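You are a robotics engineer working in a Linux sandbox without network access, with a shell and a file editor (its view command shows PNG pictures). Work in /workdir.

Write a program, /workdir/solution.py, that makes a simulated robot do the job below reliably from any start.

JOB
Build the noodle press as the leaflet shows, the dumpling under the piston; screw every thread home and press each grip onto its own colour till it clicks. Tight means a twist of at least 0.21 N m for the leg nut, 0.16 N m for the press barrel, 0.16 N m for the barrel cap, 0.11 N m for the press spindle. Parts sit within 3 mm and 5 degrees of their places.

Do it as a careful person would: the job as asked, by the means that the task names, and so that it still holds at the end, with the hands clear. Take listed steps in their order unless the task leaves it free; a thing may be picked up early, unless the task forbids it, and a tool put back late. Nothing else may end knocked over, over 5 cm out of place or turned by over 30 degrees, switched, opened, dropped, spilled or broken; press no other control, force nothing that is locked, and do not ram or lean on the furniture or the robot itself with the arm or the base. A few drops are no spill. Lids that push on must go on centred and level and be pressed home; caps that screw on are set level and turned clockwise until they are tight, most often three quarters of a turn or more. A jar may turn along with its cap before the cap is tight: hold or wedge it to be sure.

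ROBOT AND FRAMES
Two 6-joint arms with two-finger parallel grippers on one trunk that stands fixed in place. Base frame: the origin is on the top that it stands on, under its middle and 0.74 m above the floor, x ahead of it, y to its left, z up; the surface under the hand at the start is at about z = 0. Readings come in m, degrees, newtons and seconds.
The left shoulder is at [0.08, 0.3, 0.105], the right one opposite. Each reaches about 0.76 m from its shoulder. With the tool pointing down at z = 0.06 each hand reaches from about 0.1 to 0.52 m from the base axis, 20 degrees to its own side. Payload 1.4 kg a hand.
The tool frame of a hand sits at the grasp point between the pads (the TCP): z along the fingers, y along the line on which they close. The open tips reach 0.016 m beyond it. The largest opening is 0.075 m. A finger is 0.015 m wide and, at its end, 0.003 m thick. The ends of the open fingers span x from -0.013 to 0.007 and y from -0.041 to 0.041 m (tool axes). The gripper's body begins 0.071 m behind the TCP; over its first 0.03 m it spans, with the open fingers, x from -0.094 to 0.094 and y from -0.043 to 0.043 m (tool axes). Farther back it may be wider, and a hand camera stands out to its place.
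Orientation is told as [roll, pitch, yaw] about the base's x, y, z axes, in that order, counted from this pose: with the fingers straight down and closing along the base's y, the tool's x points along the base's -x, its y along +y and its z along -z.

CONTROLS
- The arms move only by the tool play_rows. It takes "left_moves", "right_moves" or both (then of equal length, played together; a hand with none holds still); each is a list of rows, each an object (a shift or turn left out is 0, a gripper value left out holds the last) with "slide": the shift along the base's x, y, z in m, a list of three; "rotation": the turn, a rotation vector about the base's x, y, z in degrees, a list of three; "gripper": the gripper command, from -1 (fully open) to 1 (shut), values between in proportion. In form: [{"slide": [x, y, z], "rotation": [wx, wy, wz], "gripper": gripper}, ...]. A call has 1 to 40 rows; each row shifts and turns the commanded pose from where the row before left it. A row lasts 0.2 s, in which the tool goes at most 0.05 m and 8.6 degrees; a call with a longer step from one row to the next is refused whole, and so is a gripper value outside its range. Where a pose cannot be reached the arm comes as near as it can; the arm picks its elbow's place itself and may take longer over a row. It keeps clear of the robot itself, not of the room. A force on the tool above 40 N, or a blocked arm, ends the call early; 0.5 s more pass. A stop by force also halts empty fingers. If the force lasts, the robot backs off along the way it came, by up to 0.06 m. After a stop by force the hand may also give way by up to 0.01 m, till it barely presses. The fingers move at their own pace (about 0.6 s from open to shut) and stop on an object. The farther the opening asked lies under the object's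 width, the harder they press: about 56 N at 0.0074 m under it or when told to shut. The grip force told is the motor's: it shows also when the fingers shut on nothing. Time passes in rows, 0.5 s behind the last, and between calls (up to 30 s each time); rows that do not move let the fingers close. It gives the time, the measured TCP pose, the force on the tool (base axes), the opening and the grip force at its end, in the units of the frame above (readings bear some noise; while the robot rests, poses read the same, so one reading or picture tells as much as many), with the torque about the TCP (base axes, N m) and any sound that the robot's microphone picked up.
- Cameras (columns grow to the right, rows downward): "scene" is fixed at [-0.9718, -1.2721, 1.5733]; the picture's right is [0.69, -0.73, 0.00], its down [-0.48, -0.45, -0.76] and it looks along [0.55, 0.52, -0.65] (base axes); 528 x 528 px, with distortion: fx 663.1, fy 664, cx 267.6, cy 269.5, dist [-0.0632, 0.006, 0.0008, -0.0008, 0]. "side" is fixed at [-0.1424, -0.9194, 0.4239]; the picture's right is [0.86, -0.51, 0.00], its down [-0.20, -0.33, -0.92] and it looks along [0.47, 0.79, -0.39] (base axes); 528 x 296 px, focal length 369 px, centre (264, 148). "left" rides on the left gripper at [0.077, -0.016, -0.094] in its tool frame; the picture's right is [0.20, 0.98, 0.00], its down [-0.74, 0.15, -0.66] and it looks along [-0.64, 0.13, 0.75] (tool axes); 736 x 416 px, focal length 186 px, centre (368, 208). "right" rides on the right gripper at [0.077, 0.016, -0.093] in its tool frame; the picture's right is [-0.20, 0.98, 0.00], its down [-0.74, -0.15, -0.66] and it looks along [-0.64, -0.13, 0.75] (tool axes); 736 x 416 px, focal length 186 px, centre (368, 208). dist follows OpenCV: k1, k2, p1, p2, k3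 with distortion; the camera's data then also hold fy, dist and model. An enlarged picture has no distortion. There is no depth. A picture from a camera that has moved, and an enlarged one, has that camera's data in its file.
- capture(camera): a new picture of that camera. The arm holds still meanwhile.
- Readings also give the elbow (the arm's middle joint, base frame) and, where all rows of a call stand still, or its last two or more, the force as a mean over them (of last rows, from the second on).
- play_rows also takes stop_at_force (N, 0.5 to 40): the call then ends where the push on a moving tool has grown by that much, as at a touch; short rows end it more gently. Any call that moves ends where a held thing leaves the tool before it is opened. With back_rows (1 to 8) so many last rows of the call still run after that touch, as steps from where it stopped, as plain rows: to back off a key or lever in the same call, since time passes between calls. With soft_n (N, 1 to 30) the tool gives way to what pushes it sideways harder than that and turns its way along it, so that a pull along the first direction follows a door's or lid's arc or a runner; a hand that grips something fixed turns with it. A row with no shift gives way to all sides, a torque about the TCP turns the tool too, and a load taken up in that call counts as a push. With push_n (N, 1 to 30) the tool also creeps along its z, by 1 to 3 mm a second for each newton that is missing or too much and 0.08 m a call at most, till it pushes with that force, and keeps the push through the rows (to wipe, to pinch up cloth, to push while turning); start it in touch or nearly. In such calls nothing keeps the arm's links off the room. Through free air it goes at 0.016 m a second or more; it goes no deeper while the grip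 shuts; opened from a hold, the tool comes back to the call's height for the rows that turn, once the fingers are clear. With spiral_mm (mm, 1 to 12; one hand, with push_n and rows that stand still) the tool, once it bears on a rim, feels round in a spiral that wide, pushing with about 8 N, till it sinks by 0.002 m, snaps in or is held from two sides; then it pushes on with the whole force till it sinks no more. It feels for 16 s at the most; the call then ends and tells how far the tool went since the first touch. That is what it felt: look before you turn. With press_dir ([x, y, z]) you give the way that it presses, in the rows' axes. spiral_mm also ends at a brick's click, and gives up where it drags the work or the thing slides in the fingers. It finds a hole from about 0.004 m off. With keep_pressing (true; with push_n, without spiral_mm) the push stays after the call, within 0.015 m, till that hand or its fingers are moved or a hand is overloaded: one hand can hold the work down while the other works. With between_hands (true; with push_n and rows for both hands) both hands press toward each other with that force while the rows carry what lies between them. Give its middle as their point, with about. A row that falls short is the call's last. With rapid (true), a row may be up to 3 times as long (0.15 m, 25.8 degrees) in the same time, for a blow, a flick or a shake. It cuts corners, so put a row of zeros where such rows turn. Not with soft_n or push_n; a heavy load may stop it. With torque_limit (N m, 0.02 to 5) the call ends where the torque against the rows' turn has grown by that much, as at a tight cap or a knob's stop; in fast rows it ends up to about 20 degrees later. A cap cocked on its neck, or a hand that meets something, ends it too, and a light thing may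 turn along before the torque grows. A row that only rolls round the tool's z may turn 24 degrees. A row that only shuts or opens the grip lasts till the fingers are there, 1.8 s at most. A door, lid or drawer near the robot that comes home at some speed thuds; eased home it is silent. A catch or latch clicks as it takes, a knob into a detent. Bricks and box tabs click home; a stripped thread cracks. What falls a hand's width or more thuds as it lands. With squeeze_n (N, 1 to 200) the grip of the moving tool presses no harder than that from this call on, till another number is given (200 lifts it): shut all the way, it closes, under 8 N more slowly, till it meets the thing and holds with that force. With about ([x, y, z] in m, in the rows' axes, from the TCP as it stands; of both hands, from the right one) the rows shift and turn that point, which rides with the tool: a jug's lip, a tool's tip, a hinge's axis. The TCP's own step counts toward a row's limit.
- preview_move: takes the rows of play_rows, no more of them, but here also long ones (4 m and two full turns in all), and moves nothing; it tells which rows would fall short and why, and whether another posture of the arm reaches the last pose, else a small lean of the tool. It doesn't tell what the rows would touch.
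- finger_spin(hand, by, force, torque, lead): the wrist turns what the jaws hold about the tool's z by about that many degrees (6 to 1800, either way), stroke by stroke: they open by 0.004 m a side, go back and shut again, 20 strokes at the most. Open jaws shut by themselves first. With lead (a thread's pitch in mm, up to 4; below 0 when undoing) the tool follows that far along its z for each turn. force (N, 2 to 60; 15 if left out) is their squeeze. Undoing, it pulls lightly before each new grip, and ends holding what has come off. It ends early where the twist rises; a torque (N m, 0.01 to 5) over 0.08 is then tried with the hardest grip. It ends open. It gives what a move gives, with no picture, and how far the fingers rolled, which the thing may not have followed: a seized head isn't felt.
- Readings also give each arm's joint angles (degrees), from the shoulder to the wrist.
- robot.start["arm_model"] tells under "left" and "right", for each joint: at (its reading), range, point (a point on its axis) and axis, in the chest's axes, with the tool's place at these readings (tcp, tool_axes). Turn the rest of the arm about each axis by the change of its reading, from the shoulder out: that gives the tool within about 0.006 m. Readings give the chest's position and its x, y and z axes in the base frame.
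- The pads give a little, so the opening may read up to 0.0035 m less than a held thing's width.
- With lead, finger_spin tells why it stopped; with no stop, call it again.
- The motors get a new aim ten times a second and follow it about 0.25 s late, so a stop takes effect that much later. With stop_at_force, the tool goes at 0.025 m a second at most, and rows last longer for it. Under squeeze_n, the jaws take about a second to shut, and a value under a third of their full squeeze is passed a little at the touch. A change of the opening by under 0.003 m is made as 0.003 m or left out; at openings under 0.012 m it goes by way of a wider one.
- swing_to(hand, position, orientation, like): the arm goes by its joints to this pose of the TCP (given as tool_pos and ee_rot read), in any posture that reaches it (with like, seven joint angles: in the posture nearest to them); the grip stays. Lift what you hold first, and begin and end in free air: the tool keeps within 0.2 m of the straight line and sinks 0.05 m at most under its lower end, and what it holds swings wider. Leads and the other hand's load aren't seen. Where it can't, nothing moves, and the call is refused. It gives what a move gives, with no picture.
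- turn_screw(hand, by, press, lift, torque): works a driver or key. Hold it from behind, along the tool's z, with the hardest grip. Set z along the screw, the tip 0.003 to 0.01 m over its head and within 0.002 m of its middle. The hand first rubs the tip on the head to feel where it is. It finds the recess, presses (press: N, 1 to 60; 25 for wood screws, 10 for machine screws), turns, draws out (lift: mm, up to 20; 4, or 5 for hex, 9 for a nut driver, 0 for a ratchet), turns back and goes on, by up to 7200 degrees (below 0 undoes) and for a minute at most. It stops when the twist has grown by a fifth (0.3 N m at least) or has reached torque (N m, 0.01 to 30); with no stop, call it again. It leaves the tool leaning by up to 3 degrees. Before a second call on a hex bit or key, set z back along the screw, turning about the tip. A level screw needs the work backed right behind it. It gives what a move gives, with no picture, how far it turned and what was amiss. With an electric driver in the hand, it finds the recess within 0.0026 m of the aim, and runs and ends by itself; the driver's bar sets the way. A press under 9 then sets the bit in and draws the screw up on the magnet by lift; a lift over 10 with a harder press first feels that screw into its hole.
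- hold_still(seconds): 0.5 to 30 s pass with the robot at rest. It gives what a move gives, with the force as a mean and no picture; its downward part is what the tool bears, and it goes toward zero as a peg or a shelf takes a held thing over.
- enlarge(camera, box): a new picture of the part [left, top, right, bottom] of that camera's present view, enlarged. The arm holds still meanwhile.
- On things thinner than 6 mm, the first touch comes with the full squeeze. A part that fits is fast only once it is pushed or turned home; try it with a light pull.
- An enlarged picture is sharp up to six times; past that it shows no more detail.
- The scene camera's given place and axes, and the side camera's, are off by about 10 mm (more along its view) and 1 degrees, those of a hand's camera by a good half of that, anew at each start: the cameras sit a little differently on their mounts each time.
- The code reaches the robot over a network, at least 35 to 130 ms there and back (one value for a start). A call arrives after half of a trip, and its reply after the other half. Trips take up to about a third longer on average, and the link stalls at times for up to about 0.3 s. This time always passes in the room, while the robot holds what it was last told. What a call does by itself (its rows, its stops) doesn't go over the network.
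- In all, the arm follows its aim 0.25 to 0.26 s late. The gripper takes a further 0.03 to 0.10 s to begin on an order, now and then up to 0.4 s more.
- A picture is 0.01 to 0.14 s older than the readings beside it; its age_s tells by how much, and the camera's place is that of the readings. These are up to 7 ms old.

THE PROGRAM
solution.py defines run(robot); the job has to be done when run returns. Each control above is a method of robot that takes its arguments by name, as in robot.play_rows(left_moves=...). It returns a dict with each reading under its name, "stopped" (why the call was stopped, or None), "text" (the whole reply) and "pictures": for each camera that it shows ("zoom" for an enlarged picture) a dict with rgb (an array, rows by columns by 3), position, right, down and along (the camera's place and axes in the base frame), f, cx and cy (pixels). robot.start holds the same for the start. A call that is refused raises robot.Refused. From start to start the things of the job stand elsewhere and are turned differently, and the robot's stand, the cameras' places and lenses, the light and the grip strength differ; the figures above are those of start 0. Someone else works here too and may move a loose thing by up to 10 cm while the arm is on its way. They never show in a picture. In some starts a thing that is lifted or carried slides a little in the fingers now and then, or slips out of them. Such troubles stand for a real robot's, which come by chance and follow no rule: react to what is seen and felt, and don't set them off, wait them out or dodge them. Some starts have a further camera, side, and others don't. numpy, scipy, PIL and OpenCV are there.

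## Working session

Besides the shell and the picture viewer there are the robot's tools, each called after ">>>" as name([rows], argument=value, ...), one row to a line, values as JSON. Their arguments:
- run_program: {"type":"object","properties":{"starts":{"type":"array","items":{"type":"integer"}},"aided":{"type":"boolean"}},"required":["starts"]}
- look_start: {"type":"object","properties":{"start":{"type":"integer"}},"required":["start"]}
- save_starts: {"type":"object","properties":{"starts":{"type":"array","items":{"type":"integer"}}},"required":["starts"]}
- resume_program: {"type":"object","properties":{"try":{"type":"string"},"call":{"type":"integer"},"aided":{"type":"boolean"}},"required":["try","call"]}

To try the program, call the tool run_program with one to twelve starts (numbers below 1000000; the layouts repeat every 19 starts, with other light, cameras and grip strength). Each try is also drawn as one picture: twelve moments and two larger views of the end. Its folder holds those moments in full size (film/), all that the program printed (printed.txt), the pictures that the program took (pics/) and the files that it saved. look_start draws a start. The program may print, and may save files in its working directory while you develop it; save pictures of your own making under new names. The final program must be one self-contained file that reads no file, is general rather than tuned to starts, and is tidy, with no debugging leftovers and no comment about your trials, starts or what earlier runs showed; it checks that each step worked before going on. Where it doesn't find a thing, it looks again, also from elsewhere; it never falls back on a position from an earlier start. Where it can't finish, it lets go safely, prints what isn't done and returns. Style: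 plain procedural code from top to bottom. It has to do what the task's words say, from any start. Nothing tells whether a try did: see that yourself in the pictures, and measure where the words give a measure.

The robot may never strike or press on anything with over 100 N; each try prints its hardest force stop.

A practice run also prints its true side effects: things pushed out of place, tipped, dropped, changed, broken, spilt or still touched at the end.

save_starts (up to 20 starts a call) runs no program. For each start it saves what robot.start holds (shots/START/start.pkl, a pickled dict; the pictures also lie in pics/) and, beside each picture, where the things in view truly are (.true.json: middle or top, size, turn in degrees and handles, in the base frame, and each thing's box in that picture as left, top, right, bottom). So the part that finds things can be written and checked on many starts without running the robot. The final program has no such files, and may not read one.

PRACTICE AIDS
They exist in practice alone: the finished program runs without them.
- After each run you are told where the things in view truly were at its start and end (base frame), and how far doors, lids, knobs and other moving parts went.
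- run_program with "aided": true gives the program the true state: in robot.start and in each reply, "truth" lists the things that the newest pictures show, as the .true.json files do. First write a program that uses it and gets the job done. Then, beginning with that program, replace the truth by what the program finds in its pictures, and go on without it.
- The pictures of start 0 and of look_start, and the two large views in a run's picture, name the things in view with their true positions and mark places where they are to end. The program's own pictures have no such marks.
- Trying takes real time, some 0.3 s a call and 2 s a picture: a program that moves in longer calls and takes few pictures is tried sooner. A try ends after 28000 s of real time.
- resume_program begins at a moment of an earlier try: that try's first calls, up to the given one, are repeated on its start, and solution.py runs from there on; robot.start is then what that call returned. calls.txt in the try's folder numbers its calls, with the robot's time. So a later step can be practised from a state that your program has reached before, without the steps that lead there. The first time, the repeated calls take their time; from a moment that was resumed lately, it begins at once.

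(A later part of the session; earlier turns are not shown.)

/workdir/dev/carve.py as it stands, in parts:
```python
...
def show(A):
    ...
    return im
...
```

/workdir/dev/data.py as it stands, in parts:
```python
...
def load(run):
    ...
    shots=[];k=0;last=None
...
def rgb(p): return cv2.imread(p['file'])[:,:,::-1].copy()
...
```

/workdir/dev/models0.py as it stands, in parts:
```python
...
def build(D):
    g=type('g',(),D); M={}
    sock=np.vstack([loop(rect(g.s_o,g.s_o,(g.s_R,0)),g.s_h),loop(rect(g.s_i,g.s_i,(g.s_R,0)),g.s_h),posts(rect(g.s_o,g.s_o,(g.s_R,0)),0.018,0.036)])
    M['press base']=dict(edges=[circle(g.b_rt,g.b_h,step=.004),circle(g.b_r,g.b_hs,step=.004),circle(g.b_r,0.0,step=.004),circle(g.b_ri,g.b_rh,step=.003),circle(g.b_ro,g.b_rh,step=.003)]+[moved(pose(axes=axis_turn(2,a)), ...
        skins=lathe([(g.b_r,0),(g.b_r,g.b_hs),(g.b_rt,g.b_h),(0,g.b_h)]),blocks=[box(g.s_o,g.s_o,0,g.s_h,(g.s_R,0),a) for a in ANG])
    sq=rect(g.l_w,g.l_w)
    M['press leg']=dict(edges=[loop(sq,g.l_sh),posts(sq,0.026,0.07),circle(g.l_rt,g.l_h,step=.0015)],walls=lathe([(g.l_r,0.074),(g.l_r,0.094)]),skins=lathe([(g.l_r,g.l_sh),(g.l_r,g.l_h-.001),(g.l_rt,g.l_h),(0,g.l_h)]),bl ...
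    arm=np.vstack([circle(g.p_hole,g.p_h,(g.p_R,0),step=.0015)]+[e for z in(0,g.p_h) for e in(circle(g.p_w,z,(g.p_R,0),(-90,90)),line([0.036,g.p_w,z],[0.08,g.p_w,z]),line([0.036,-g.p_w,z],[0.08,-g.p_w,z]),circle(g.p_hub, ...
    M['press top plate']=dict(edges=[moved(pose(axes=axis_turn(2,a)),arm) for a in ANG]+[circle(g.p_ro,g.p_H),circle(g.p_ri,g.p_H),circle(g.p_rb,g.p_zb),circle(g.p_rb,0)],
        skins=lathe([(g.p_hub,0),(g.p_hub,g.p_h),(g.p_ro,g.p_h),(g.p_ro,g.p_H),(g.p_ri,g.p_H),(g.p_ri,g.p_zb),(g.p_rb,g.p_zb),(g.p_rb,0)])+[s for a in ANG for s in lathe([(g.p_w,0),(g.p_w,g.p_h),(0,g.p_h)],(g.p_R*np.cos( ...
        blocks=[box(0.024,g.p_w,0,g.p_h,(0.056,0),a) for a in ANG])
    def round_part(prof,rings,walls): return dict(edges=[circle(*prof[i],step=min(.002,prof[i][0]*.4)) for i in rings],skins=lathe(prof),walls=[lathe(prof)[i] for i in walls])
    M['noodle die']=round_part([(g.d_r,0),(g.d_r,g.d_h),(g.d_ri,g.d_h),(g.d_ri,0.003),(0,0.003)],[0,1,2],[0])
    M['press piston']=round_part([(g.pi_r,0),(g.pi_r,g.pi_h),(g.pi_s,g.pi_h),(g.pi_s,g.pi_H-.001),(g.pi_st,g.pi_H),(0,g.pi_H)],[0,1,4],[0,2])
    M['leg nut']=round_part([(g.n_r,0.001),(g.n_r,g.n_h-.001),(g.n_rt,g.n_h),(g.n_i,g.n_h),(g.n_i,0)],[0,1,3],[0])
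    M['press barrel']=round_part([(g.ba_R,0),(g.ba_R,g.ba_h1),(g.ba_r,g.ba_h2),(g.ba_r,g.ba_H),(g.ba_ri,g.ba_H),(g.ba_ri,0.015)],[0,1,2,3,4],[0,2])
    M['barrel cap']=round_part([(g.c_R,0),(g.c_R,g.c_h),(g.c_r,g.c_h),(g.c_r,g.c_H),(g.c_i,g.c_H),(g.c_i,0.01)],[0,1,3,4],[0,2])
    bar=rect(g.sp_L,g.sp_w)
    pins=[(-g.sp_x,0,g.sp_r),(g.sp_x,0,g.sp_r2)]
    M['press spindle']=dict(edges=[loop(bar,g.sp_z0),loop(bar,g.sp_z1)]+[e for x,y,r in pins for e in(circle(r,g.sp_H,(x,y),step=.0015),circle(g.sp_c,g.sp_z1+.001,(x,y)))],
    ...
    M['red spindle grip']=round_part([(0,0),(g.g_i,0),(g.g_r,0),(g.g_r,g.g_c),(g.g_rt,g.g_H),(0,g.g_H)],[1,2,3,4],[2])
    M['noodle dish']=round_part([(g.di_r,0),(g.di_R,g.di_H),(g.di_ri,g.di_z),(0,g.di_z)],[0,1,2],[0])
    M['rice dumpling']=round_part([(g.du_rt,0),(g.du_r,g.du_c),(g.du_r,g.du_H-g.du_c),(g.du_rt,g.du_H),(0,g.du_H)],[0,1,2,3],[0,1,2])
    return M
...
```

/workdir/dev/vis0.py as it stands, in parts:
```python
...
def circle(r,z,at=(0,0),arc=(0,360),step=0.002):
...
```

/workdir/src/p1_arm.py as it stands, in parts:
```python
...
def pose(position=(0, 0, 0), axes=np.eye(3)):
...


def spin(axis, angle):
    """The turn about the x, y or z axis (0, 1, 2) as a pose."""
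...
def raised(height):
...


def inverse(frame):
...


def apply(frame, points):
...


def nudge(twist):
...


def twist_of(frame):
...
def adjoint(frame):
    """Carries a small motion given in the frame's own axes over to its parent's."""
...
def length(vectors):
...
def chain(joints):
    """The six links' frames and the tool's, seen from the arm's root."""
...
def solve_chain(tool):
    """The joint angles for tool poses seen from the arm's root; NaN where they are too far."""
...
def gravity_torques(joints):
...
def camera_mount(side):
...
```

View /workdir/pics/a.png

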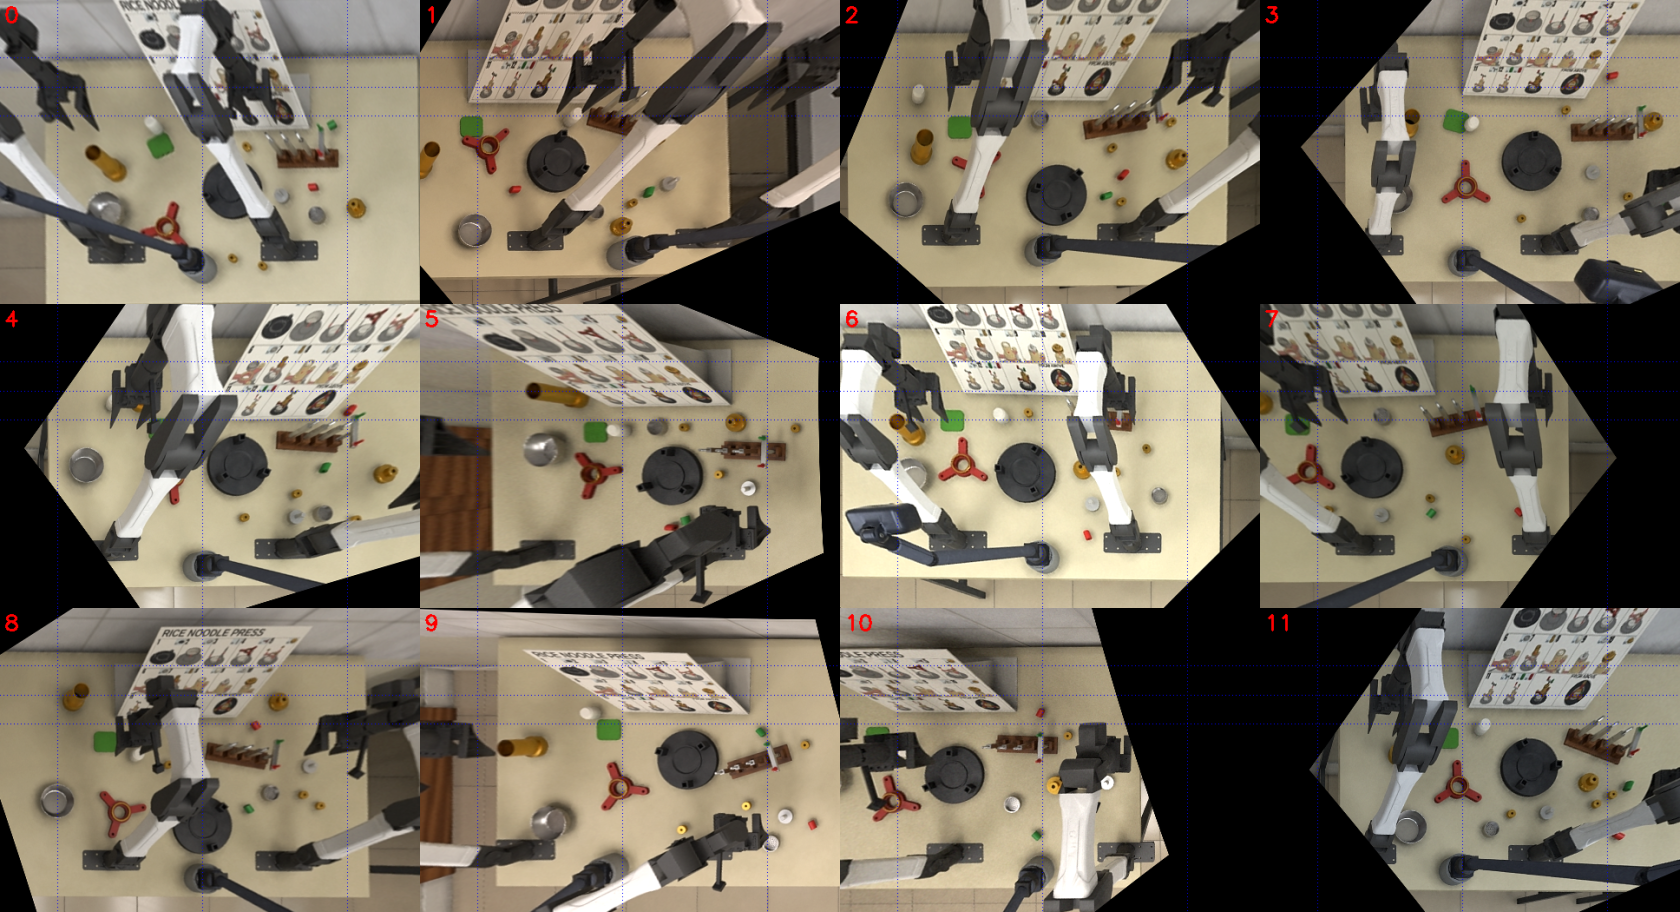

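```bash
cd /workdir/src
cat > p2_shapes.py <<'E'


# ---------------------------------------------------------------- shapes, drawn in mm

def edge(points):
    """Samples along a line of points: rows of a place and the step to the next one."""
    points = np.asarray(points, float) * MM
    return np.c_[(points[1:] + points[:-1]) / 2, np.diff(points, axis=0)]


def line(first, last):
    return edge(np.linspace(first, last, 2 + int(3 * length(np.subtract(last, first)) ** 0.5)))


def arc(radius, height, at=(0, 0), span=(0, 360)):
    count = 2 + int(5 * (radius * (span[1] - span[0]) * DEG) ** 0.5)
    angles = np.linspace(*span, count) * DEG
    radius = radius / np.cos((angles[1] - angles[0]) / 2)
    return edge(np.c_[at[0] + radius * np.cos(angles), at[1] + radius * np.sin(angles), np.full(count, height)])


def oblong(half_x, half_y, height, at=(0, 0)):
    return [(at[0] + a * half_x, at[1] + b * half_y, height) for a, b in ((1, 1), (-1, 1), (-1, -1), (1, -1))]


def ring_of(corners):
    return [line(a, b) for a, b in zip(corners, corners[1:] + corners[:1])]


def turned(profile, rims=(), walls=(), at=(0, 0)):
    """A round piece from its (radius, height) profile; its rims and the walls above some show as edges."""
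    skins = [np.array([*at, *a, *b]) * MM for a, b in zip(profile, profile[1:])]
    angles = np.arange(0, 360, 22.5) * DEG
    hull = [(at[0] + r * np.cos(a), at[1] + r * np.sin(a), z) for r, z in profile for a in angles]
    return {"skins": skins, "walls": [skins[index] for index in walls], "hulls": [np.array(hull) * MM],
            "edges": [arc(*profile[index], at) for index in rims]}


def solid(corners):
    return {"solids": [np.array(corners) * MM], "hulls": [np.array(corners) * MM]}


def block(half_x, half_y, bottom, top, at=(0, 0), shown=""):
    low, high = oblong(half_x, half_y, bottom, at), oblong(half_x, half_y, top, at)
    edges = {"top": ring_of(high), "bottom": ring_of(low), "sides": [line(a, b) for a, b in zip(low, high)]}
    return solid(low + high) | {"edges": [one for word in shown.split() for one in edges[word]]}


def three_times(*pieces):
    """The pieces, drawn along x, once for each leg of the press."""
    copies = []
    for frame in spin(2, LEG_ANGLES):
        for piece in pieces:
            copy = {key: [apply(frame, one) for one in piece.get(key, [])] for key in ("solids", "hulls")}
            copy["edges"] = [np.c_[apply(frame, one[:, :3]), apply(frame, one[:, 3:])] for one in piece.get("edges", [])]
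            copy["skins"] = [np.r_[frame[:2, :2] @ one[:2], one[2:]] for one in piece.get("skins", [])]
            copies.append(copy)
    return copies


def faces_of(corners):
    return np.unique(ConvexHull(corners).equations.round(6), axis=0)


def shape(colour, repeats, *pieces):
    """A part of that colour which looks the same so many times in a turn about its z; 0 if it is round."""
    model = {key: [one for piece in pieces for one in piece.get(key, [])]
             for key in ("edges", "walls", "skins", "solids", "hulls")}
    corners = np.unique(np.vstack(model["hulls"]).round(5), axis=0)
    middle = (corners.min(axis=0) + corners.max(axis=0)) / 2
    return model | {"colour": colour, "repeats": repeats, "corners": corners, "middle": middle,
                    "radius": length(corners - middle).max(), "skins": np.reshape(model["skins"], (-1, 6)),
                    "solids": [faces_of(one) for one in model["solids"]]}


def grip_shape(colour):
    return shape(colour, 0, turned([(4, 20), (4, 0), (10.2, 0), (10.2, 26), (8.3, 28), (0, 28)], (1, 2, 3, 4), (2,)))


LEG_ANGLES = np.array([90, 210, 330]) * DEG
RACK_SLOTS = (79, 29, -21, -81)
PIN_X = {"red": -42, "green": 42}
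SHAPES = {
    "base": shape(
        "dark", 3,
        turned([(100, 0), (100, 12), (98.5, 14), (47, 14), (46, 17.5), (42.5, 17.5), (42, 14), (0, 14)], (0, 2, 5)),
        *three_times(block(11.4, 11.4, 14, 36, (80, 0), "top sides"), {"edges": ring_of(oblong(7.3, 7.3, 36, (80, 0)))})),
    "dish": shape("pale", 0, turned([(0, 0), (38, 0), (55.7, 28), (36, 2), (0, 2)], (1, 2), (1,))),
    "leg": shape(
        "pale", 4, block(7, 7, 0, 70.4, shown="top sides"), turned([(4, 70.4), (4, 95), (3, 96), (0, 96)], (2,), (0,))),
    "plate": shape(
        "red", 3,
        turned([(20.7, 0), (35, 0), (35, 10), (31, 10), (31, 17), (27.6, 17), (27.6, 5), (20.7, 5), (20.7, 0)], (4, 5)),
        *three_times(
            block(23.5, 13, 0, 10, (56.5, 0)), turned([(13, 0), (13, 10), (4.75, 10), (4.75, 0), (13, 0)], (2,), at=(80, 0)),
            {"edges": [one for z in (0, 10) for one in (
                arc(13, z, (80, 0), (-90, 90)), arc(35, z, span=(25, 95)),
                line((36, 13, z), (80, 13, z)), line((36, -13, z), (80, -13, z)))]})),
    "nut": shape("brass", 0, turned([(4, 0), (13.6, 0), (13.6, 14), (4, 14), (4, 0)], (1, 2, 3), (1,))),
    "die": shape("pale", 0, turned([(0, 0), (27, 0), (27, 15), (24.5, 15), (24.5, 3), (0, 3)], (1, 2, 3), (1,))),
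    "barrel": shape("brass", 0, turned(
        [(31.5, 0), (35.7, 0), (35.7, 15), (27.5, 22), (27.5, 78), (24.7, 78), (24.7, 15), (31.5, 15), (31.5, 0)],
        (1, 2, 4, 5), (1, 3))),
    "dumpling": shape(
        "pale", 0, turned([(0, 0), (16.4, 0), (21, 8), (21, 28), (16.4, 36), (0, 36)], (1, 2, 3, 4), (1, 2, 3))),
    "piston": shape(
        "pale", 0, turned([(0, 0), (24, 0), (24, 10), (8, 10), (8, 29), (7, 30), (0, 30)], (1, 2, 5), (1, 3))),
    "cap": shape("brass", 0, turned(
        [(28, 0), (31, 0), (31, 13), (15.6, 13), (15.6, 27), (6.2, 27), (6.2, 10), (28, 10), (28, 0)], (1, 2, 4, 5), (1, 3))),
    "spindle": shape(
        "pale", 1, block(52, 8, 54, 60.5, shown="top bottom"), turned([(0, 0), (6, 0), (6, 54)], (), (1,)),
        *[turned([(7.2, 60.5), (7.2, 62), (3.7, 62), (3.7, 79), (0, 79)], (1, 3), (2,), (x, 0)) for x in PIN_X.values()]),
    "red grip": grip_shape("red"),
    "green grip": grip_shape("green"),
    "rack": shape(
        "brown", 2, block(30, 105, 0, 6, shown="top"), *[block(15.5, 15.5, 6, 28, (0, y), "top") for y in RACK_SLOTS]),
    "leaflet": shape(
        "pale", 1, solid([(x, y, z) for y in (-213, 213) for x, z in ((0, 0), (157, 266), (190, 0))]),
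        {"edges": ring_of([(0, -213, 3), (0, 213, 3), (157, 213, 266), (157, -213, 266)])}),
    "pole": shape("dark", 0, turned([(47, 0), (47, 100), (30, 110), (30, 380), (90, 420), (90, 600)])),
}
FINGER = faces_of(np.array(
    [(x, y, z) for x, z, thick in ((7.5, 16, 3), (-7, 16, 3), (-62, -40, 18), (-62, -60, 24), (7.5, -60, 24))
     for y in (0, thick)]) * MM)


def finger_balls():
    """Balls (x, y, z, radius) that fill the finger on the tool's +y side when the hand is shut."""
    balls = []
    for z, radius in ((14, 2), (9, 2.3), (3, 3), (-5, 4), (-15, 5.5), (-28, 8), (-44, 11)):
        back = z - 21 + 1.3 * radius
        balls += [(x, radius, z, radius) for x in np.linspace(7 - radius, back, 3 + int((7 - back) / (3 * radius)))]
    return np.array(balls + [(x, 12, -58, 13) for x in (-4, -30, -56, -82)]) * MM


FINGER_BALLS = finger_balls()
PALM_BALLS = np.array([(x, y, -75, 16) for x in (-82, -57, -32, -7) for y in (-29, 0, 29)]
                      + [(-44, 0, z, 36) for z in (-105, -135, -165)] + [(-78, 0, -98, 20)]) * MM
CAMERA_BALLS = np.array([(10, 0, -118, 16), (45, 0, -115, 16), (85, -16, -108, 20), (85, 16, -108, 20)]) * MM
ARM_BALLS = {
    0: np.array([(0, 0, -60, 55), (10, 0, 0, 55)]) * MM,
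    1: np.array([(0, 0, z, 42) for z in (70, 120, 170, 220, 264)]) * MM,
    2: np.array([(20, 0, 50, 42)] + [(x, 0, 60, 36) for x in (70, 115, 160, 205, 245)]) * MM,
    3: np.array([(0, 0, -40, 42), (20, 0, -74, 42), (-20, 0, -74, 42)]) * MM,
}


def hand_balls(gap):
    finger = FINGER_BALLS + [0, gap / 2, 0, 0]
    return np.vstack([finger, finger * [1, -1, 1, 1], PALM_BALLS, CAMERA_BALLS])


def moved_balls(frames, balls):
    centres = apply(frames, balls[:, :3])
    return np.concatenate([centres, np.broadcast_to(balls[:, 3:], centres.shape[:-1] + (1,))], axis=-1)


def distance_to(model, points):
    """From points in a part's frame to its surface."""
    nearest = np.full(len(points), 9.0)
    for faces in model["solids"]:
        nearest = np.minimum(nearest, (points @ faces[:, :3].T + faces[:, 3]).max(axis=1))
    for x, y, r0, z0, r1, z1 in model["skins"]:
        r, z = np.hypot(points[:, 0] - x, points[:, 1] - y) - r0, points[:, 2] - z0
        share = np.clip((r * (r1 - r0) + z * (z1 - z0)) / ((r1 - r0) ** 2 + (z1 - z0) ** 2), 0, 1)
        nearest = np.minimum(nearest, np.hypot(r - share * (r1 - r0), z - share * (z1 - z0)))
    return nearest


def behind_solid(faces, eye, rays, ends, swell=-0.2 * MM):
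    slopes = rays @ faces[:, :3].T + 1e-12
    crossings = (swell - faces[:, 3] - faces[:, :3] @ eye) / slopes
    entry = np.where(slopes < 0, crossings, 0).max(axis=1)
    return entry < np.minimum(np.where(slopes > 0, crossings, 9).min(axis=1), ends)


def behind_part(model, eye, points):
    """Which points a part hides from the eye, all in the part's frame."""
    rays = points - eye
    ends = 1 - 1.2 * MM / length(rays)
    hidden = np.zeros(len(points), bool)
    for faces in model["solids"]:
        hidden |= behind_solid(faces, eye, rays, ends)
    with np.errstate(all="ignore"):
        for x, y, r0, z0, r1, z1 in model["skins"]:
            start = eye - [x, y, 0]
            if z0 == z1:
                share = (z0 - start[2]) / rays[:, 2]
                r = length(start[:2] + share[:, None] * rays[:, :2])
                hidden |= (share > 0) & (share < ends) & (r >= min(r0, r1)) & (r < max(r0, r1) - 0.2 * MM)
                continue
            slope = (r1 - r0) / (z1 - z0)
            r = r0 - 0.2 * MM + slope * (start[2] - z0)
            a = rays[:, 0] ** 2 + rays[:, 1] ** 2 - (slope * rays[:, 2]) ** 2
            b = rays[:, :2] @ start[:2] - r * slope * rays[:, 2]
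            root = np.sqrt(b * b - a * (start[:2] @ start[:2] - r * r))
            for share in ((-b - root) / a, (-b + root) / a):
                z = start[2] + share * rays[:, 2]
                hidden |= (share > 0) & (share < ends) & (z > min(z0, z1)) & (z < max(z0, z1))
    return hidden


def behind_balls(balls, eye, points):
    rays, offsets = points - eye, balls[:, :3] - eye
    along = rays @ offsets.T / length(rays)[:, None]
    across = length(offsets) ** 2 - along**2
    return ((along > 0) & (along < length(rays)[:, None]) & (across < balls[:, 3] ** 2)).any(axis=1)


def outline(model, eye):
    """The edge samples of a part as seen from the eye, and the number of the edge that each lies on."""
    edges = list(model["edges"])
    for x, y, r0, z0, r1, z1 in model["walls"]:
        cosine = (r0 + (r1 - r0) / (z1 - z0) * (eye[2] - z0)) / np.hypot(eye[0] - x, eye[1] - y)
        if abs(cosine) < 0.999:
            for angle in np.arctan2(eye[1] - y, eye[0] - x) + np.arccos(cosine) * np.array([-1, 1]):
                ends = [np.array([x + r * np.cos(angle), y + r * np.sin(angle), z]) / MM for r, z in ((r0, z0), (r1, z1))]
                edges.append(line(*ends))
    return np.vstack(edges), np.repeat(np.arange(len(edges)), [len(one) for one in edges])
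E
cat > p3_belief.py <<'E'


# ---------------------------------------------------------------- what is believed

SLOTS = 36
DRIFT = np.array([0.45 * MM] * 3 + [0.1 * DEG] * 3)
FIXED = np.full(6, 1e-6)
belief = {"value": {}, "parent": {}, "slot": {}, "cover": np.zeros((6 * SLOTS, 6 * SLOTS))}
parts = {}
arms = {side: {} for side in SIDES}


def spread(sideways, upward, tilt, yaw):
    """Standard deviations of a pose along and about its own axes, given in mm and degrees."""
    return np.array([sideways * MM, sideways * MM, upward * MM, tilt * DEG, tilt * DEG, yaw * DEG])


def slot(name):
    first = 6 * belief["slot"].setdefault(name, len(belief["slot"]))
    return slice(first, first + 6)


def believe(name, value, deviations, parent=None):
    """Sets a pose, or six numbers, afresh."""
    belief["value"][name], belief["parent"][name] = value, parent
    cover, own = belief["cover"], slot(name)
    cover[own, :] = cover[:, own] = 0
    cover[own, own] = np.diag(np.square(deviations))


def doubt(name, deviations, axes=np.eye(3)):
    """Allows for a part having moved by about so much along and about axes given in its own frame."""
    turning = adjoint(pose(axes=axes))
    belief["cover"][slot(name), slot(name)] += turning @ np.diag(np.square(deviations)) @ turning.T


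def doubt_arm(side):
    """Keeps the arm's calibration as a first guess, with all the doubt of an unknown arm."""
    unknown = {
        "root": (pose(ROOT[side]), spread(8, 6, 0.6, 1)),
        "offsets": (np.zeros(6), np.array([1, 1, 1.5, 3, 3, 3]) * DEG),
        "sag": (np.array([0, -0.05, -0.05, 0.4, 0.4, 0]) * DEG * [0, -1, -1, 1, 1, 0], np.array([0, 0.06, 0.08, 0.3, 0.3, 0.3]) * DEG),
        "play": (np.zeros(6), np.array([0.05, 0.1, 0.1, 0.1, 0.1, 0.1]) * DEG),
        "drift": (np.eye(4), DRIFT),
        "camera": (camera_mount(side), spread(4, 4, 0.5, 0.5)),
    }
    for key, (value, deviations) in unknown.items():
        name = f"{side} {key}"
        believe(name, belief["value"].get(name, value), deviations, side if key == "camera" else None)


def note_joints(side, joints):
    """The part of the arm's error that no model explains is renewed as the arm moves."""
    arm, own = arms[side], slot(side + " drift")
    step = joints - arm.get("joints", joints)
    kept = np.exp(-length(step) / 0.7)
    belief["value"][side + " drift"] = nudge(kept * twist_of(belief["value"][side + " drift"]))
    belief["cover"][own, :] *= kept
    belief["cover"][:, own] *= kept
    doubt(side + " drift", DRIFT * np.sqrt(1 - kept**2))
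    arm["joints"], arm["slack"] = joints, np.clip(arm.get("slack", 0) + step / (0.15 * DEG), -1, 1)


def error_terms(side, joints):
    torques = gravity_torques(joints)
    loaded = np.where([0, 1, 1, 1, 1, 0], np.tanh(torques / 0.05), arms[side]["slack"])
    return {"offsets": np.ones(6), "sag": torques, "play": loaded}


def joint_errors(side, joints):
    return sum(belief["value"][f"{side} {key}"] * term for key, term in error_terms(side, joints).items())


def true_chain(side, joints):
    """Where the links and the tool truly are when the joints read so."""
    frames = belief["value"][side + " root"] @ chain(joints + joint_errors(side, joints))
    frames[..., 6, :, :] = frames[..., 6, :, :] @ belief["value"][side + " drift"]
    return frames


def joints_for(side, tool):
    """The joint readings at which the tool is truly at these poses."""
    value = belief["value"]
    joints = solve_chain(inverse(value[side + " root"]) @ tool @ inverse(value[side + " drift"]))
    return joints - joint_errors(side, joints - joint_errors(side, joints))


def where(name):
    """The pose of a part, a camera or (by its side) a tool in the world, whose z is 0 on the table."""
    if name is None:
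        return np.eye(4)
    if name in SIDES:
        return true_chain(name, arms[name]["joints"])[6]
    return where(belief["parent"][name]) @ belief["value"][name]


def sensitivity(name):
    """How that pose moves in the world with each number of the belief."""
    result = np.zeros((6, 6 * SLOTS))
    if name in SIDES:
        joints = arms[name]["joints"]
        frames = true_chain(name, joints)
        axes = np.array([adjoint(frame)[:, 3 + axis] for frame, axis in zip(frames, JOINT_AXIS)]).T
        for key, term in error_terms(name, joints).items():
            result[:, slot(f"{name} {key}")] = axes * term
        result[:, slot(name + " root")] = adjoint(belief["value"][name + " root"])
        result[:, slot(name + " drift")] = adjoint(frames[6])
    elif name is not None:
        result = sensitivity(belief["parent"][name])
        result[:, slot(name)] = adjoint(where(name))
    return result


def relative_sensitivity(name, reference):
    return adjoint(inverse(where(name))) @ (sensitivity(name) - sensitivity(reference))


def deviations_of(name, reference=None):
    rows = relative_sensitivity(name, reference)
    return np.sqrt(np.abs(np.diag(rows @ belief["cover"] @ rows.T)))


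def absorb(rows, root, found, left_over):
    """Takes in that a pose, whose spread was root @ root.T, is at root @ found with a spread left over."""
    gain = np.linalg.solve(root, rows @ belief["cover"]).T
    belief["cover"] -= gain @ (np.eye(len(found)) - left_over) @ gain.T
    change = gain @ found
    for name, value in belief["value"].items():
        belief["value"][name] = value + change[slot(name)] if value.ndim == 1 else value @ nudge(change[slot(name)])


def constrain(name, reference, wanted, deviations):
    """Takes in that a part is at about this pose in the frame of the reference."""
    rows = relative_sensitivity(name, reference)
    root = np.linalg.cholesky(rows @ belief["cover"] @ rows.T + np.diag(np.square(deviations)))
    miss = twist_of(inverse(where(name)) @ where(reference) @ wanted)
    absorb(rows, root, np.linalg.solve(root, miss), np.zeros((6, 6)))


def attach(name, parent):
    """From now on the part moves with this parent."""
    change = np.eye(6 * SLOTS)
    change[slot(name)] = relative_sensitivity(name, parent)
    belief["value"][name], belief["parent"][name] = inverse(where(parent)) @ where(name), parent
    belief["cover"] = change @ belief["cover"] @ change.T


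def kind_of(name):
    return name.rstrip(" 123")


def add_part(name, frame, deviations, parent=None):
    parts[name] = SHAPES[kind_of(name)]
    believe(name, frame, deviations, parent)


def middle_of(name):
    return apply(where(name), parts[name]["middle"])


def arm_balls(side, joints, gap, links=(0, 1, 2, 3)):
    frames = true_chain(side, joints)
    balls = [moved_balls(frames[..., 6, :, :], hand_balls(gap))]
    return np.concatenate(balls + [moved_balls(frames[..., link, :, :], ARM_BALLS[link]) for link in links], axis=-2)
E
cat > p4_sight.py <<'E'


# ---------------------------------------------------------------- fitting parts to pictures

EDGE_WAYS = 8


def prepare(side, shot):
    """A picture with its edges: for each direction, the distance from every pixel to an edge that runs so."""
    image = cv2.GaussianBlur(np.log(shot["rgb"].astype(np.float32) + 25), (0, 0), 0.8)
    dx, dy = (cv2.Sobel(image, cv2.CV_32F, *order, scale=1 / 8) for order in ((1, 0), (0, 1)))
    xx, xy, yy = ((a * b).mean(axis=2) for a, b in ((dx, dx), (dx, dy), (dy, dy)))
    strength, angle = np.sqrt(xx + yy), 0.5 * np.arctan2(2 * xy, xx - yy)
    faint = max(0.012, 2.5 * np.median(strength))
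    gradient = [(1000 * strength * f(angle)).astype(np.int16) for f in (np.cos, np.sin)]
    edges = cv2.Canny(*gradient, 1000 * faint, 1500 * faint, L2gradient=True) > 0
    distances = []
    for way in np.arange(EDGE_WAYS) * np.pi / EDGE_WAYS:
        runs_so = edges & (np.cos(2 * (angle - way)) > 0.7)
        distances.append(cv2.distanceTransform((~runs_so).astype(np.uint8), cv2.DIST_L2, 3))
    return {"side": side, "rgb": shot["rgb"], "image": image, "faint": faint, "distances": np.array(distances),
            "f": shot["f"], "centre": np.array([shot["cx"], shot["cy"]]) - 0.5, "joints": arms[side]["joints"],
            "size": np.array(image.shape[1::-1])}


def pixels_of(picture, seen):
    """Where points given in the camera's frame show."""
    return picture["f"] * seen[..., :2] / np.maximum(seen[..., 2:], 1e-3) + picture["centre"]


def inside(picture, pixels, border=3):
    return ((pixels > border) & (pixels < picture["size"] - 1 - border)).all(axis=-1)


def hidden_by_robot(side, eye, points):
    hidden = np.zeros(len(points), bool)
    for arm in SIDES:
        balls = arm_balls(arm, arms[arm]["joints"], arms[arm]["gap"])[2 * len(FINGER_BALLS):]
        hidden |= behind_balls(balls[length(balls[:, :3] - eye) > balls[:, 3] + 0.03], eye, points)
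        for mirror in (1, -1):
            into = pose([0, -arms[arm]["gap"] / 2, 0]) @ np.diag([1, mirror, 1, 1]) @ inverse(where(arm))
            start = apply(into, eye)
            hidden |= behind_solid(FINGER, start, apply(into, points) - start, 0.995, 1.0 * MM)
    return hidden


def hidden_by_parts(eye, points, skip=()):
    hidden = np.zeros(len(points), bool)
    for name, model in parts.items():
        frame = where(name)
        ball = np.r_[apply(frame, model["middle"]), model["radius"]]
        behind = behind_balls(ball[None], eye, eye + 9 * (points - eye)) & ~hidden
        if name not in skip and behind.any():
            hidden[behind] = behind_part(model, apply(inverse(frame), eye), apply(inverse(frame), points[behind]))
    return hidden


def visible_edges(name, picture):
    frame, camera = where(name), where(picture["side"] + " camera")
    samples, numbers = outline(parts[name], apply(inverse(frame), camera[:3, 3]))
    points = apply(frame, samples[:, :3])
    shown = inside(picture, pixels_of(picture, apply(inverse(camera), points)))
    if shown.any():
        shown[shown] = ~(hidden_by_robot(picture["side"], camera[:3, 3], points[shown])
                         | hidden_by_parts(camera[:3, 3], points[shown]))
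    return samples[shown], np.unique(numbers[shown], return_inverse=True)[1]


def project_edges(picture, frame, samples):
    """The samples' pixels, normals, spacing, pixels a metre, and how they move along the normals with the pose."""
    seen, steps = apply(frame, samples[:, :3]), samples[:, 3:] @ frame[:3, :3].T
    slants, scale = seen[:, :2] / seen[:, 2:], picture["f"] / seen[:, 2]
    steps = (steps[:, :2] - slants * steps[:, 2:]) * scale[:, None]
    spacing = length(steps) + 1e-9
    normals = np.c_[-steps[:, 1], steps[:, 0]] / spacing[:, None]
    pushes = (np.c_[normals, -(normals * slants).sum(axis=1)] * scale[:, None]) @ frame[:3, :3]
    return pixels_of(picture, seen), normals, spacing, scale, np.c_[pushes, np.cross(samples[:, :3], pushes)]


def edge_distances(picture, pixels, normals):
    ways = np.round(np.arctan2(normals[:, 1], normals[:, 0]) * EDGE_WAYS / np.pi).astype(int) % EDGE_WAYS
    spots = np.clip(np.round(pixels).astype(int), 0, picture["size"] - 1)
    return np.where(inside(picture, pixels, 0), picture["distances"][ways, spots[..., 1], spots[..., 0]], 99)


def nearest_edges(picture, pixels, normals, width):
    """The offset along each normal to the likeliest edge, and that edge's strength."""
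    offsets = np.arange(-int(2.5 * width) - 3, int(2.5 * width) + 4)
    profiles = 0
    for aside in (-1.2, 0, 1.2):
        spots = (pixels + aside * normals[:, ::-1] * [1, -1])[:, None] + offsets[:, None] * normals[:, None]
        profiles = profiles + cv2.remap(picture["image"], spots.astype(np.float32), None, cv2.INTER_LINEAR,
                                        borderMode=cv2.BORDER_REPLICATE) / 3
    slopes = np.sqrt((((profiles[:, 2:] - profiles[:, :-2]) / 2) ** 2).mean(axis=2))
    before, peak, after = slopes[:, :-2], slopes[:, 1:-1], slopes[:, 2:]
    real = (peak >= before) & (peak > after) & (peak > 0.7 * picture["faint"])
    scores = real * np.minimum(peak, 0.08) ** 0.7 * np.exp(-0.5 * (offsets[2:-2] / width) ** 2)
    best = np.arange(len(pixels)), scores.argmax(axis=1)
    shift = 0.5 * (before - after)[best] / np.minimum((before - 2 * peak + after)[best], -1e-9)
    return offsets[2:-2][best[1]] + np.clip(shift, -0.5, 0.5), (peak * real)[best]


def search_edges(picture, frame, samples, root):
    """The pose, as a multiple of its spread, that lays most samples on edges."""
    samples = samples[::1 + len(samples) // 160]
    _, normals, spacing, scale, moves = project_edges(picture, frame, samples)
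    weights = np.minimum(spacing, 6) / np.minimum(spacing, 6).sum()
    reach, best, width = np.sqrt(weights @ length(moves @ root) ** 2), np.zeros(6), 1.3
    while reach * width > 0.8:
        tries = best + width * np.vstack([np.zeros(6), chance.normal(size=(600, 6))])
        pixels = pixels_of(picture, apply(frame @ nudge(tries @ root.T), samples[:, :3]))
        near = max(1.0, 0.15 * MM * scale.mean(), reach * width / 6)
        scores = (1 / (1 + (edge_distances(picture, pixels, normals) / near) ** 2)) @ weights
        best, width = tries[np.argmax(scores - 0.004 * length(tries) ** 2)], width * 0.45
    return best


def fit(name, picture):
    """Fits a part's edges to the picture within its present doubt; None where too little of it shows."""
    camera = picture["side"] + " camera"
    samples, numbers = visible_edges(name, picture)
    if len(samples) < 20:
        return None
    frame, rows = inverse(where(camera)) @ where(name), relative_sensitivity(name, camera)
    if np.minimum(project_edges(picture, frame, samples)[2], 6).sum() < 50:
        return None
    blur = 0.05 * MM + 0.1 * length(frame[:3, 3]) / picture["f"]
    floor = np.repeat([blur, blur / parts[name]["radius"]], 3)
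    root = np.linalg.cholesky(rows @ belief["cover"] @ rows.T + np.diag(floor**2))
    found = np.r_[search_edges(picture, frame, samples, root), np.zeros(numbers.max() + 1)]
    for width in (2.5, 1.8, 1.3, 1.3):
        pixels, normals, spacing, scale, moves = project_edges(picture, frame @ nudge(root @ found[:6]), samples)
        near = max(1.0, 0.17 * MM * scale.mean())
        offsets, strengths = nearest_edges(picture, pixels, normals, width * near)
        biases = np.eye(numbers.max() + 1)[numbers] * (0.15 * MM * scale + 0.1)[:, None]
        misses = offsets - biases @ found[6:]
        shown = np.minimum(spacing, 6) * inside(picture, pixels)
        weights = shown / 6 * np.minimum(strengths / 0.05, 1) / (1 + (misses / (0.5 * width * near)) ** 2) ** 2
        design = np.c_[moves @ root, biases]
        weighted = design.T * weights / (0.6 * near) ** 2
        cover = np.linalg.inv(weighted @ design + np.eye(len(found)))
        found = cover @ weighted @ (misses + design @ found)
    match = shown @ ((strengths > picture["faint"]) & (np.abs(offsets) < 1.2 * near)) / (shown.sum() + 1e-9)
    return {"match": match, "surprise": length(found[:6]), "extent": shown.sum(), "change": root @ found[:6],
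            "update": (rows, root, found[:6], cover[:6, :6])}
E
cat > ../dev/build.py <<'E'
import glob, sys
src=''.join(open(f).read() for f in sorted(glob.glob('/workdir/src/p*.py')))
open('/workdir/dev/eng.py','w').write(src)
if 'final' in sys.argv: open('/workdir/solution.py','w').write(src)
print(src.count('\n'),'lines')
E
cat > ../dev/dbg.py <<'E'
import pickle, numpy as np, cv2
import eng
from eng import *
NAMES={'press base':'base','noodle dish':'dish','press leg':'leg','press top plate':'plate','noodle die':'die','rice dumpling':'dumpling','press piston':'piston','leg nut':'nut','press barrel':'barrel','barrel cap':'cap','press spindle':'spindle','red spindle grip':'red grip','green spindle grip':'green grip'}
def truth_poses(truth):
    out={}
    for t in truth:
        if t['name'] not in NAMES: continue
        k=NAMES[t['name']]; R=spin(2,t['yaw']*DEG); c=np.array(t['centre'],float)
        if 'grip' in k and t['tilt']>45: T=pose([c[0],c[1],0.0102])@R@spin(1,90*DEG)@raised(-0.014)
        else: T=pose([c[0],c[1],max(t['foot_top_z'][0],0)])@R
        if k=='plate': T=T@pose([0,-0.02,0])
        if k in('leg','nut'): k+=' %d'%(1+sum(n.startswith(k) for n in out))
        out[k]=T
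    return out
def read_q(reply,side):
    ax=Rotation.from_euler("xyz",reply[side+"_ee_rot"],degrees=True).as_matrix()
    return solve_chain(pose(np.array(reply[side+"_tool_pos"])-ROOT[side],ax)@DOWNWARD)
def overlay(pic,names=None,gain=1.3,scale=1):
    im=cv2.convertScaleAbs(pic['rgb'],alpha=gain); im=cv2.resize(im,None,fx=scale,fy=scale,interpolation=cv2.INTER_CUBIC)
    C=inverse(where(pic['side']+' camera'))
    for n in names or parts:
        if not parts[n]['edges']: continue
        s,_=visible_edges(n,pic)
        if not len(s): continue
        u=(pixels_of(pic,apply(C@where(n),s[:,:3]))+.5)*scale-.5
        for p in u: cv2.circle(im,(int(p[0]*16),int(p[1]*16)),10,(0,255,255),-1,cv2.LINE_AA,4)
    return im
def sheet(ims,cols,path='/workdir/pics/a.png',size=None):
    if size: ims=[cv2.resize(i,size,interpolation=cv2.INTER_AREA) for i in ims]
    h=max(i.shape[0] for i in ims); w=max(i.shape[1] for i in ims); rows=-(-len(ims)//cols)
    W=np.zeros((rows*h,cols*w,3),np.uint8)
    for k,i in enumerate(ims): W[k//cols*h:k//cols*h+i.shape[0],k%cols*w:k%cols*w+i.shape[1]]=i
    cv2.imwrite(path,W[:,:,::-1])
def mmdeg(t): return np.round(np.r_[t[:3]/MM,t[3:]/DEG],2)
np.set_printoptions(suppress=True,linewidth=200,precision=3)
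E
cat > ../dev/t3.py <<'E'
from dbg import *
import data, time, json, collections
L,sh=data.load('005')
tr=truth_poses(L[0][3]['truth'])
for s in SIDES: doubt_arm(s); arms[s]['gap']=.075
for n,T in tr.items(): add_part(n,T,spread(3,0.05,0.05,3) if 'grip' not in n else np.array([.05*MM,3*MM,3*MM,5*DEG,.1*DEG,1*DEG]))
doubt('dumpling',spread(0,2,6,0))
add_part('rack',pose([.377,-.368,0]),spread(3,.05,.05,2)); add_part('leaflet',pose([.48,-.168,0]),spread(5,3,1,1)); add_part('pole',pose(),FIXED)
stat=collections.defaultdict(list); t0=time.time(); ims=[]
for i,p in enumerate(sh):
    for s in SIDES: note_joints(s,read_q(p['reply'],s))
    pic=prepare(p['cam'],p|{'rgb':data.rgb(p)}); first=True
    for n in sorted(parts,key=lambda n:(n=='leaflet',-parts[n]['radius'])):
        if n=='pole': continue
        f=fit(n,pic)
        if f is None: continue
        ok=f['match']>.4 and f['surprise']<5
        if first and not p['zoom'] and i<40 or not ok and f['extent']>150: print(i,n,'%.2f %.1f %d'%(f['match'],f['surprise'],f['extent']),mmdeg(f['change']))
        first=False
        stat[kind_of(n),p['zoom']].append((f['match'],f['surprise']))
        if ok: absorb(*f['update'])
    if i in(0,1,15,21,41,73): ims.append(overlay(pic))
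print('time',time.time()-t0)
for k in sorted(stat): a=np.array(stat[k]); print(k,len(a),np.percentile(a[:,0],[10,50,90]),np.percentile(a[:,1],[50,90]))
for n in tr: print(n,mmdeg(twist_of(inverse(tr[n])@where(n))),mmdeg(deviations_of(n,'base')))
print(where('rack')[:3,3],where('leaflet')[:3,3])
for s in SIDES:
    for k in('offsets','sag','play'): print(s,k,belief['value'][s+' '+k]/DEG)
    print(mmdeg(twist_of(inverse(camera_mount(s))@belief['value'][s+' camera'])),mmdeg(deviations_of(s+' camera',s)))
sheet(ims,2)
E
cd ../dev; sed -i 's/(np.array(\[0, -0.05, -0.05, 0.4, 0.4, 0\]) \* DEG \* \[0, -1, -1, 1, 1, 0\]/(np.array([0, 0.05, 0.05, 0.4, 0.4, 0]) * DEG/' ../src/p3_belief.py; python build.py; python t3.py 2>&1 | tail -150
```

```text
680 lines
0 rack 0.90 1.1 172 [ -0.29  -6.63 -10.96  -0.41   0.71  -0.16]
2 rack 0.82 1.3 480 [-2.7  -4.26 -0.97 -0.06  0.42 -0.37]
4 rack 0.91 1.7 602 [ 2.57 -2.08  0.3  -0.41 -0.27  0.17]
6 rack 0.87 2.5 710 [ 0.55  4.12 -1.44  0.25 -0.31  0.3 ]
8 rack 0.87 2.9 626 [-2.09  0.61 -2.6   0.12  0.21  0.11]
10 rack 0.93 2.5 343 [-1.75 -0.66 -1.76  0.04  0.27 -0.09]
12 rack 0.91 0.9 372 [-0.31  0.27 -0.47  0.04  0.02  0.06]
14 rack 0.60 2.0 245 [-1.53 -0.83 -0.31 -0.06  0.08 -0.06]
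15 base 0.34 3.5 750 [-0.43 -0.05  0.31  0.06 -0.06  0.09]
15 nut 1 0.16 2.1 599 [-0.08 -0.78  0.01  0.17 -0.1   0.01]
16 rack 0.85 2.3 577 [-1.09 -1.41 -1.01 -0.16  0.07 -0.01]
18 rack 0.85 2.4 556 [-1.32 -0.73 -0.94 -0.03  0.07 -0.02]
18 nut 1 0.32 1.1 188 [ 0.23 -0.13  0.51  0.16  0.31 -0.  ]
19 rack 0.30 3.4 1029 [-0.54 -0.44 -0.21  0.01 -0.06 -0.01]
20 rack 0.85 2.3 409 [-1.17 -0.87 -0.98 -0.06  0.09 -0.06]
22 rack 0.89 0.5 97 [ 0.35 -0.2   0.14 -0.02 -0.03 -0.01]
23 nut 1 0.25 0.1 150 [-0.02 -0.03 -0.    0.   -0.02 -0.  ]
24 rack 0.88 1.2 385 [-0.57 -0.28 -0.57 -0.08  0.07  0.05]
26 rack 0.83 0.9 605 [-0.15 -0.06 -0.47 -0.01 -0.01  0.04]
27 nut 1 0.27 0.1 221 [-0.02 -0.01 -0.01  0.01  0.    0.  ]
28 rack 0.82 1.3 632 [-0.61  0.18 -0.55 -0.02  0.02  0.02]
30 plate 0.79 1.2 721 [-0.04  0.54 -0.83  0.05 -0.05 -0.05]
30 nut 1 0.33 0.9 205 [ 0.16  0.22 -0.16 -0.32  0.17  0.  ]
32 rack 0.89 1.2 310 [-0.46 -0.77 -0.64 -0.09  0.05  0.  ]
34 rack 0.95 1.1 325 [-0.49 -0.61 -0.16 -0.07  0.02  0.02]
36 rack 0.85 2.3 714 [-0.98  0.69 -1.44  0.15 -0.01 -0.01]
37 nut 1 0.19 0.9 603 [ 0.24  0.08 -0.02 -0.02  0.07 -0.  ]
38 rack 0.93 1.3 150 [ 0.29 -0.93 -0.04 -0.07 -0.02 -0.04]
57 piston 0.69 6.3 814 [-0.71 -0.01  0.47  0.21 -0.35  0.05]
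59 nut 1 0.06 0.5 628 [ 0.1   0.1   0.   -0.03 -0.01 -0.  ]
67 nut 1 0.21 0.2 174 [-0.04  0.03 -0.02 -0.02 -0.03 -0.  ]
68 nut 1 0.24 0.1 192 [0.01 0.02 0.   0.03 0.02 0.  ]
69 nut 1 0.16 0.9 280 [-0.21  0.09 -0.12 -0.04 -0.12 -0.  ]
71 nut 1 0.16 0.1 185 [ 0.01 -0.03  0.01  0.01  0.01 -0.  ]
72 leaflet 0.37 1.0 223 [ 0.16 -0.05  0.43  0.02 -0.06 -0.02]
74 barrel 0.75 5.6 558 [-2.21  1.15 -0.76 -0.54 -0.25 -0.41]
75 barrel 0.36 1.0 1126 [-0.25 -0.12  0.12 -0.    0.02  0.13]
80 barrel 0.39 1.3 587 [-0.55  0.29 -0.05 -0.01 -0.08 -0.01]
81 barrel 0.37 1.6 1434 [-0.22  0.57  0.06  0.05 -0.   -0.01]
83 nut 1 0.34 0.2 165 [-0.03  0.05 -0.02  0.01  0.01 -0.  ]
84 leaflet 0.08 1.0 158 [-0.34 -0.32  0.19  0.04 -0.05 -0.01]
85 barrel 0.40 0.4 988 [-0.02  0.07  0.02 -0.02 -0.03 -0.  ]
91 barrel 0.27 1.2 1191 [ 0.1  -0.06  0.25 -0.15 -0.    0.05]
93 nut 1 0.18 0.1 194 [ 0.   -0.01  0.01  0.01 -0.01  0.  ]
95 barrel 0.37 1.2 404 [-0.24  0.05 -0.09  0.   -0.02 -0.03]
101 barrel 0.37 1.1 1375 [-0.06  0.06  0.14 -0.08 -0.09  0.  ]
103 nut 1 0.22 0.1 166 [-0.02  0.02 -0.   -0.01 -0.   -0.  ]
105 barrel 0.40 0.6 911 [-0.09  0.03 -0.08  0.04  0.05  0.  ]
111 barrel 0.81 5.2 1490 [-0.84  0.32  0.02 -0.16 -0.27 -0.33]
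115 barrel 0.36 0.8 1056 [ 0.03 -0.06  0.08  0.06  0.09 -0.01]
121 barrel 0.34 1.6 1473 [0.39 0.01 0.21 0.06 0.04 0.01]
122 nut 1 0.23 0.2 233 [-0.03 -0.02  0.04 -0.03 -0.01 -0.  ]
123 rack 0.30 0.8 622 [ 0.05  0.06 -0.2   0.02 -0.    0.05]
123 nut 1 0.18 0.4 389 [-0.01 -0.07  0.06  0.07 -0.08 -0.  ]
125 barrel 0.39 0.5 1023 [ 0.03  0.01  0.11  0.04 -0.03 -0.  ]
127 barrel 0.38 2.0 309 [-0.15  0.3  -0.27 -0.1  -0.03  0.01]
131 barrel 0.31 1.3 1488 [ 0.18 -0.17  0.3   0.04 -0.07 -0.02]
142 nut 1 0.31 0.3 157 [-0.11  0.05  0.03  0.05 -0.15 -0.01]
143 nut 1 0.21 0.3 243 [ 0.    0.06 -0.06 -0.04 -0.06  0.  ]
time 23.625927448272705
('barrel', False) 41 [0.491 0.84  0.917] [1.362 2.741]
('barrel', True) 26 [0.35  0.53  0.912] [0.999 2.45 ]
('base', False) 56 [0.677 0.827 0.886] [1.4   2.754]
('base', True) 31 [0.56  0.702 0.769] [1.842 3.515]
('cap', False) 34 [0.836 0.909 0.944] [1.054 1.959]
('cap', True) 12 [0.835 0.935 0.966] [1.193 2.594]
('die', False) 30 [0.706 0.796 0.935] [0.812 1.451]
('die', True) 16 [0.595 0.839 0.945] [0.975 2.295]
('dish', False) 34 [0.726 0.846 0.99 ] [1.147 2.113]
('dish', True) 19 [0.648 0.849 1.   ] [1.612 2.144]
('dumpling', False) 43 [0.618 0.754 0.893] [0.634 1.197]
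('dumpling', True) 20 [0.42  0.585 0.659] [0.594 1.354]
('leaflet', False) 63 [0.536 0.949 1.   ] [1.857 3.646]
('leaflet', True) 31 [0.688 1.    1.   ] [1.873 2.826]
('leg', False) 135 [0.661 0.784 0.894] [0.39  1.138]
('leg', True) 70 [0.663 0.809 0.933] [0.638 1.95 ]
('nut', False) 67 [0.331 0.512 0.874] [0.18 0.85]
('nut', True) 32 [0.157 0.314 0.882] [0.199 0.938]
('piston', False) 38 [0.757 0.864 0.936] [0.783 1.825]
('piston', True) 24 [0.744 0.86  0.922] [1.065 2.591]
('plate', False) 42 [0.787 0.877 0.986] [1.212 2.036]
('plate', True) 25 [0.768 0.855 0.982] [0.976 1.539]
('rack', False) 55 [0.796 0.878 0.925] [1.302 2.371]
('rack', True) 32 [0.451 0.724 0.898] [2.23  3.301]
('red grip', False) 37 [0.594 0.767 0.843] [0.562 1.485]
('red grip', True) 21 [0.501 0.741 0.833] [1.3   2.277]
('spindle', False) 48 [0.663 0.782 0.88 ] [1.105 2.2  ]
('spindle', True) 20 [0.667 0.846 0.903] [2.001 3.998]
base [-0.94 -0.1   0.19  0.14  0.    0.27] [0. 0. 0. 0. 0. 0.]
dish [ 1.6  -0.6  -0.23  0.02 -0.03 -0.12] [0.1  0.16 0.17 0.05 0.05 2.98]
leg 1 [ 0.37  0.16  0.06  0.05 -0.   -0.14] [0.08 0.1  0.1  0.05 0.04 0.2 ]
leg 2 [ 0.63 -0.07  0.02  0.03  0.01 -0.36] [0.09 0.12 0.11 0.05 0.05 0.22]
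leg 3 [ 0.91 -0.24  0.05  0.03  0.03 -0.55] [0.1  0.13 0.13 0.05 0.05 0.22]
plate [-1.26 -0.71  0.11  0.08  0.01 -0.51] [0.09 0.08 0.11 0.04 0.04 0.03]
die [0.94 0.63 0.09 0.01 0.05 0.2 ] [0.11 0.1  0.13 0.05 0.05 2.99]
dumpling [-0.09  0.88  3.31  7.68  3.05 -0.01] [0.13 0.17 0.17 0.14 0.11 2.97]
piston [0.19 0.01 0.2  0.02 0.02 0.04] [0.07 0.07 0.08 0.05 0.05 2.98]
nut 1 [-3.13  5.09 -0.01 -0.   -0.    0.  ] [0.21 0.24 0.09 0.06 0.05 3.  ]
nut 2 [ 1.18 -1.19 -0.   -0.    0.    0.01] [0.24 0.35 0.14 0.06 0.05 3.  ]
nut 3 [-0.38 -1.47 -0.02  0.    0.01  0.02] [0.18 0.15 0.12 0.05 0.06 3.  ]
barrel [ 2.54 -2.03  0.1  -0.    0.11 -2.11] [0.11 0.16 0.17 0.05 0.05 2.79]
cap [ 1.26  1.57 -0.02 -0.04  0.03 -0.11] [0.16 0.13 0.18 0.05 0.05 2.96]
spindle [ 0.01 -1.78  0.13 -0.04 -0.08 -0.29] [0.14 0.11 0.15 0.05 0.05 0.05]
red grip [-0.17 -0.3   2.94  0.39 -0.06  0.01] [0.12 0.11 0.08 0.14 0.09 1.  ]
[ 0.376 -0.368 -0.001] [ 0.48  -0.167  0.002]
left offsets [-0.437  0.291 -0.332  3.517  2.335  0.205]
left sag [0.    0.038 0.05  0.322 0.484 0.   ]
left play [-0.035  0.003 -0.001  0.125  0.128 -0.052]
[-5.27 -0.43  7.58 -0.18 -0.23  0.  ] [0.94 0.3  0.33 0.03 0.3  0.34]
right offsets [-0.151  0.288 -0.214 -1.139  0.477  0.577]
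right sag [ 0.     0.032  0.066  0.306  0.654 -0.   ]
right play [-0.083  0.003 -0.001  0.072  0.1   -0.068]
[ 0.96 -3.42 -5.06  0.38  0.01  0.31] [1.04 0.29 0.31 0.03 0.3  0.35]
```

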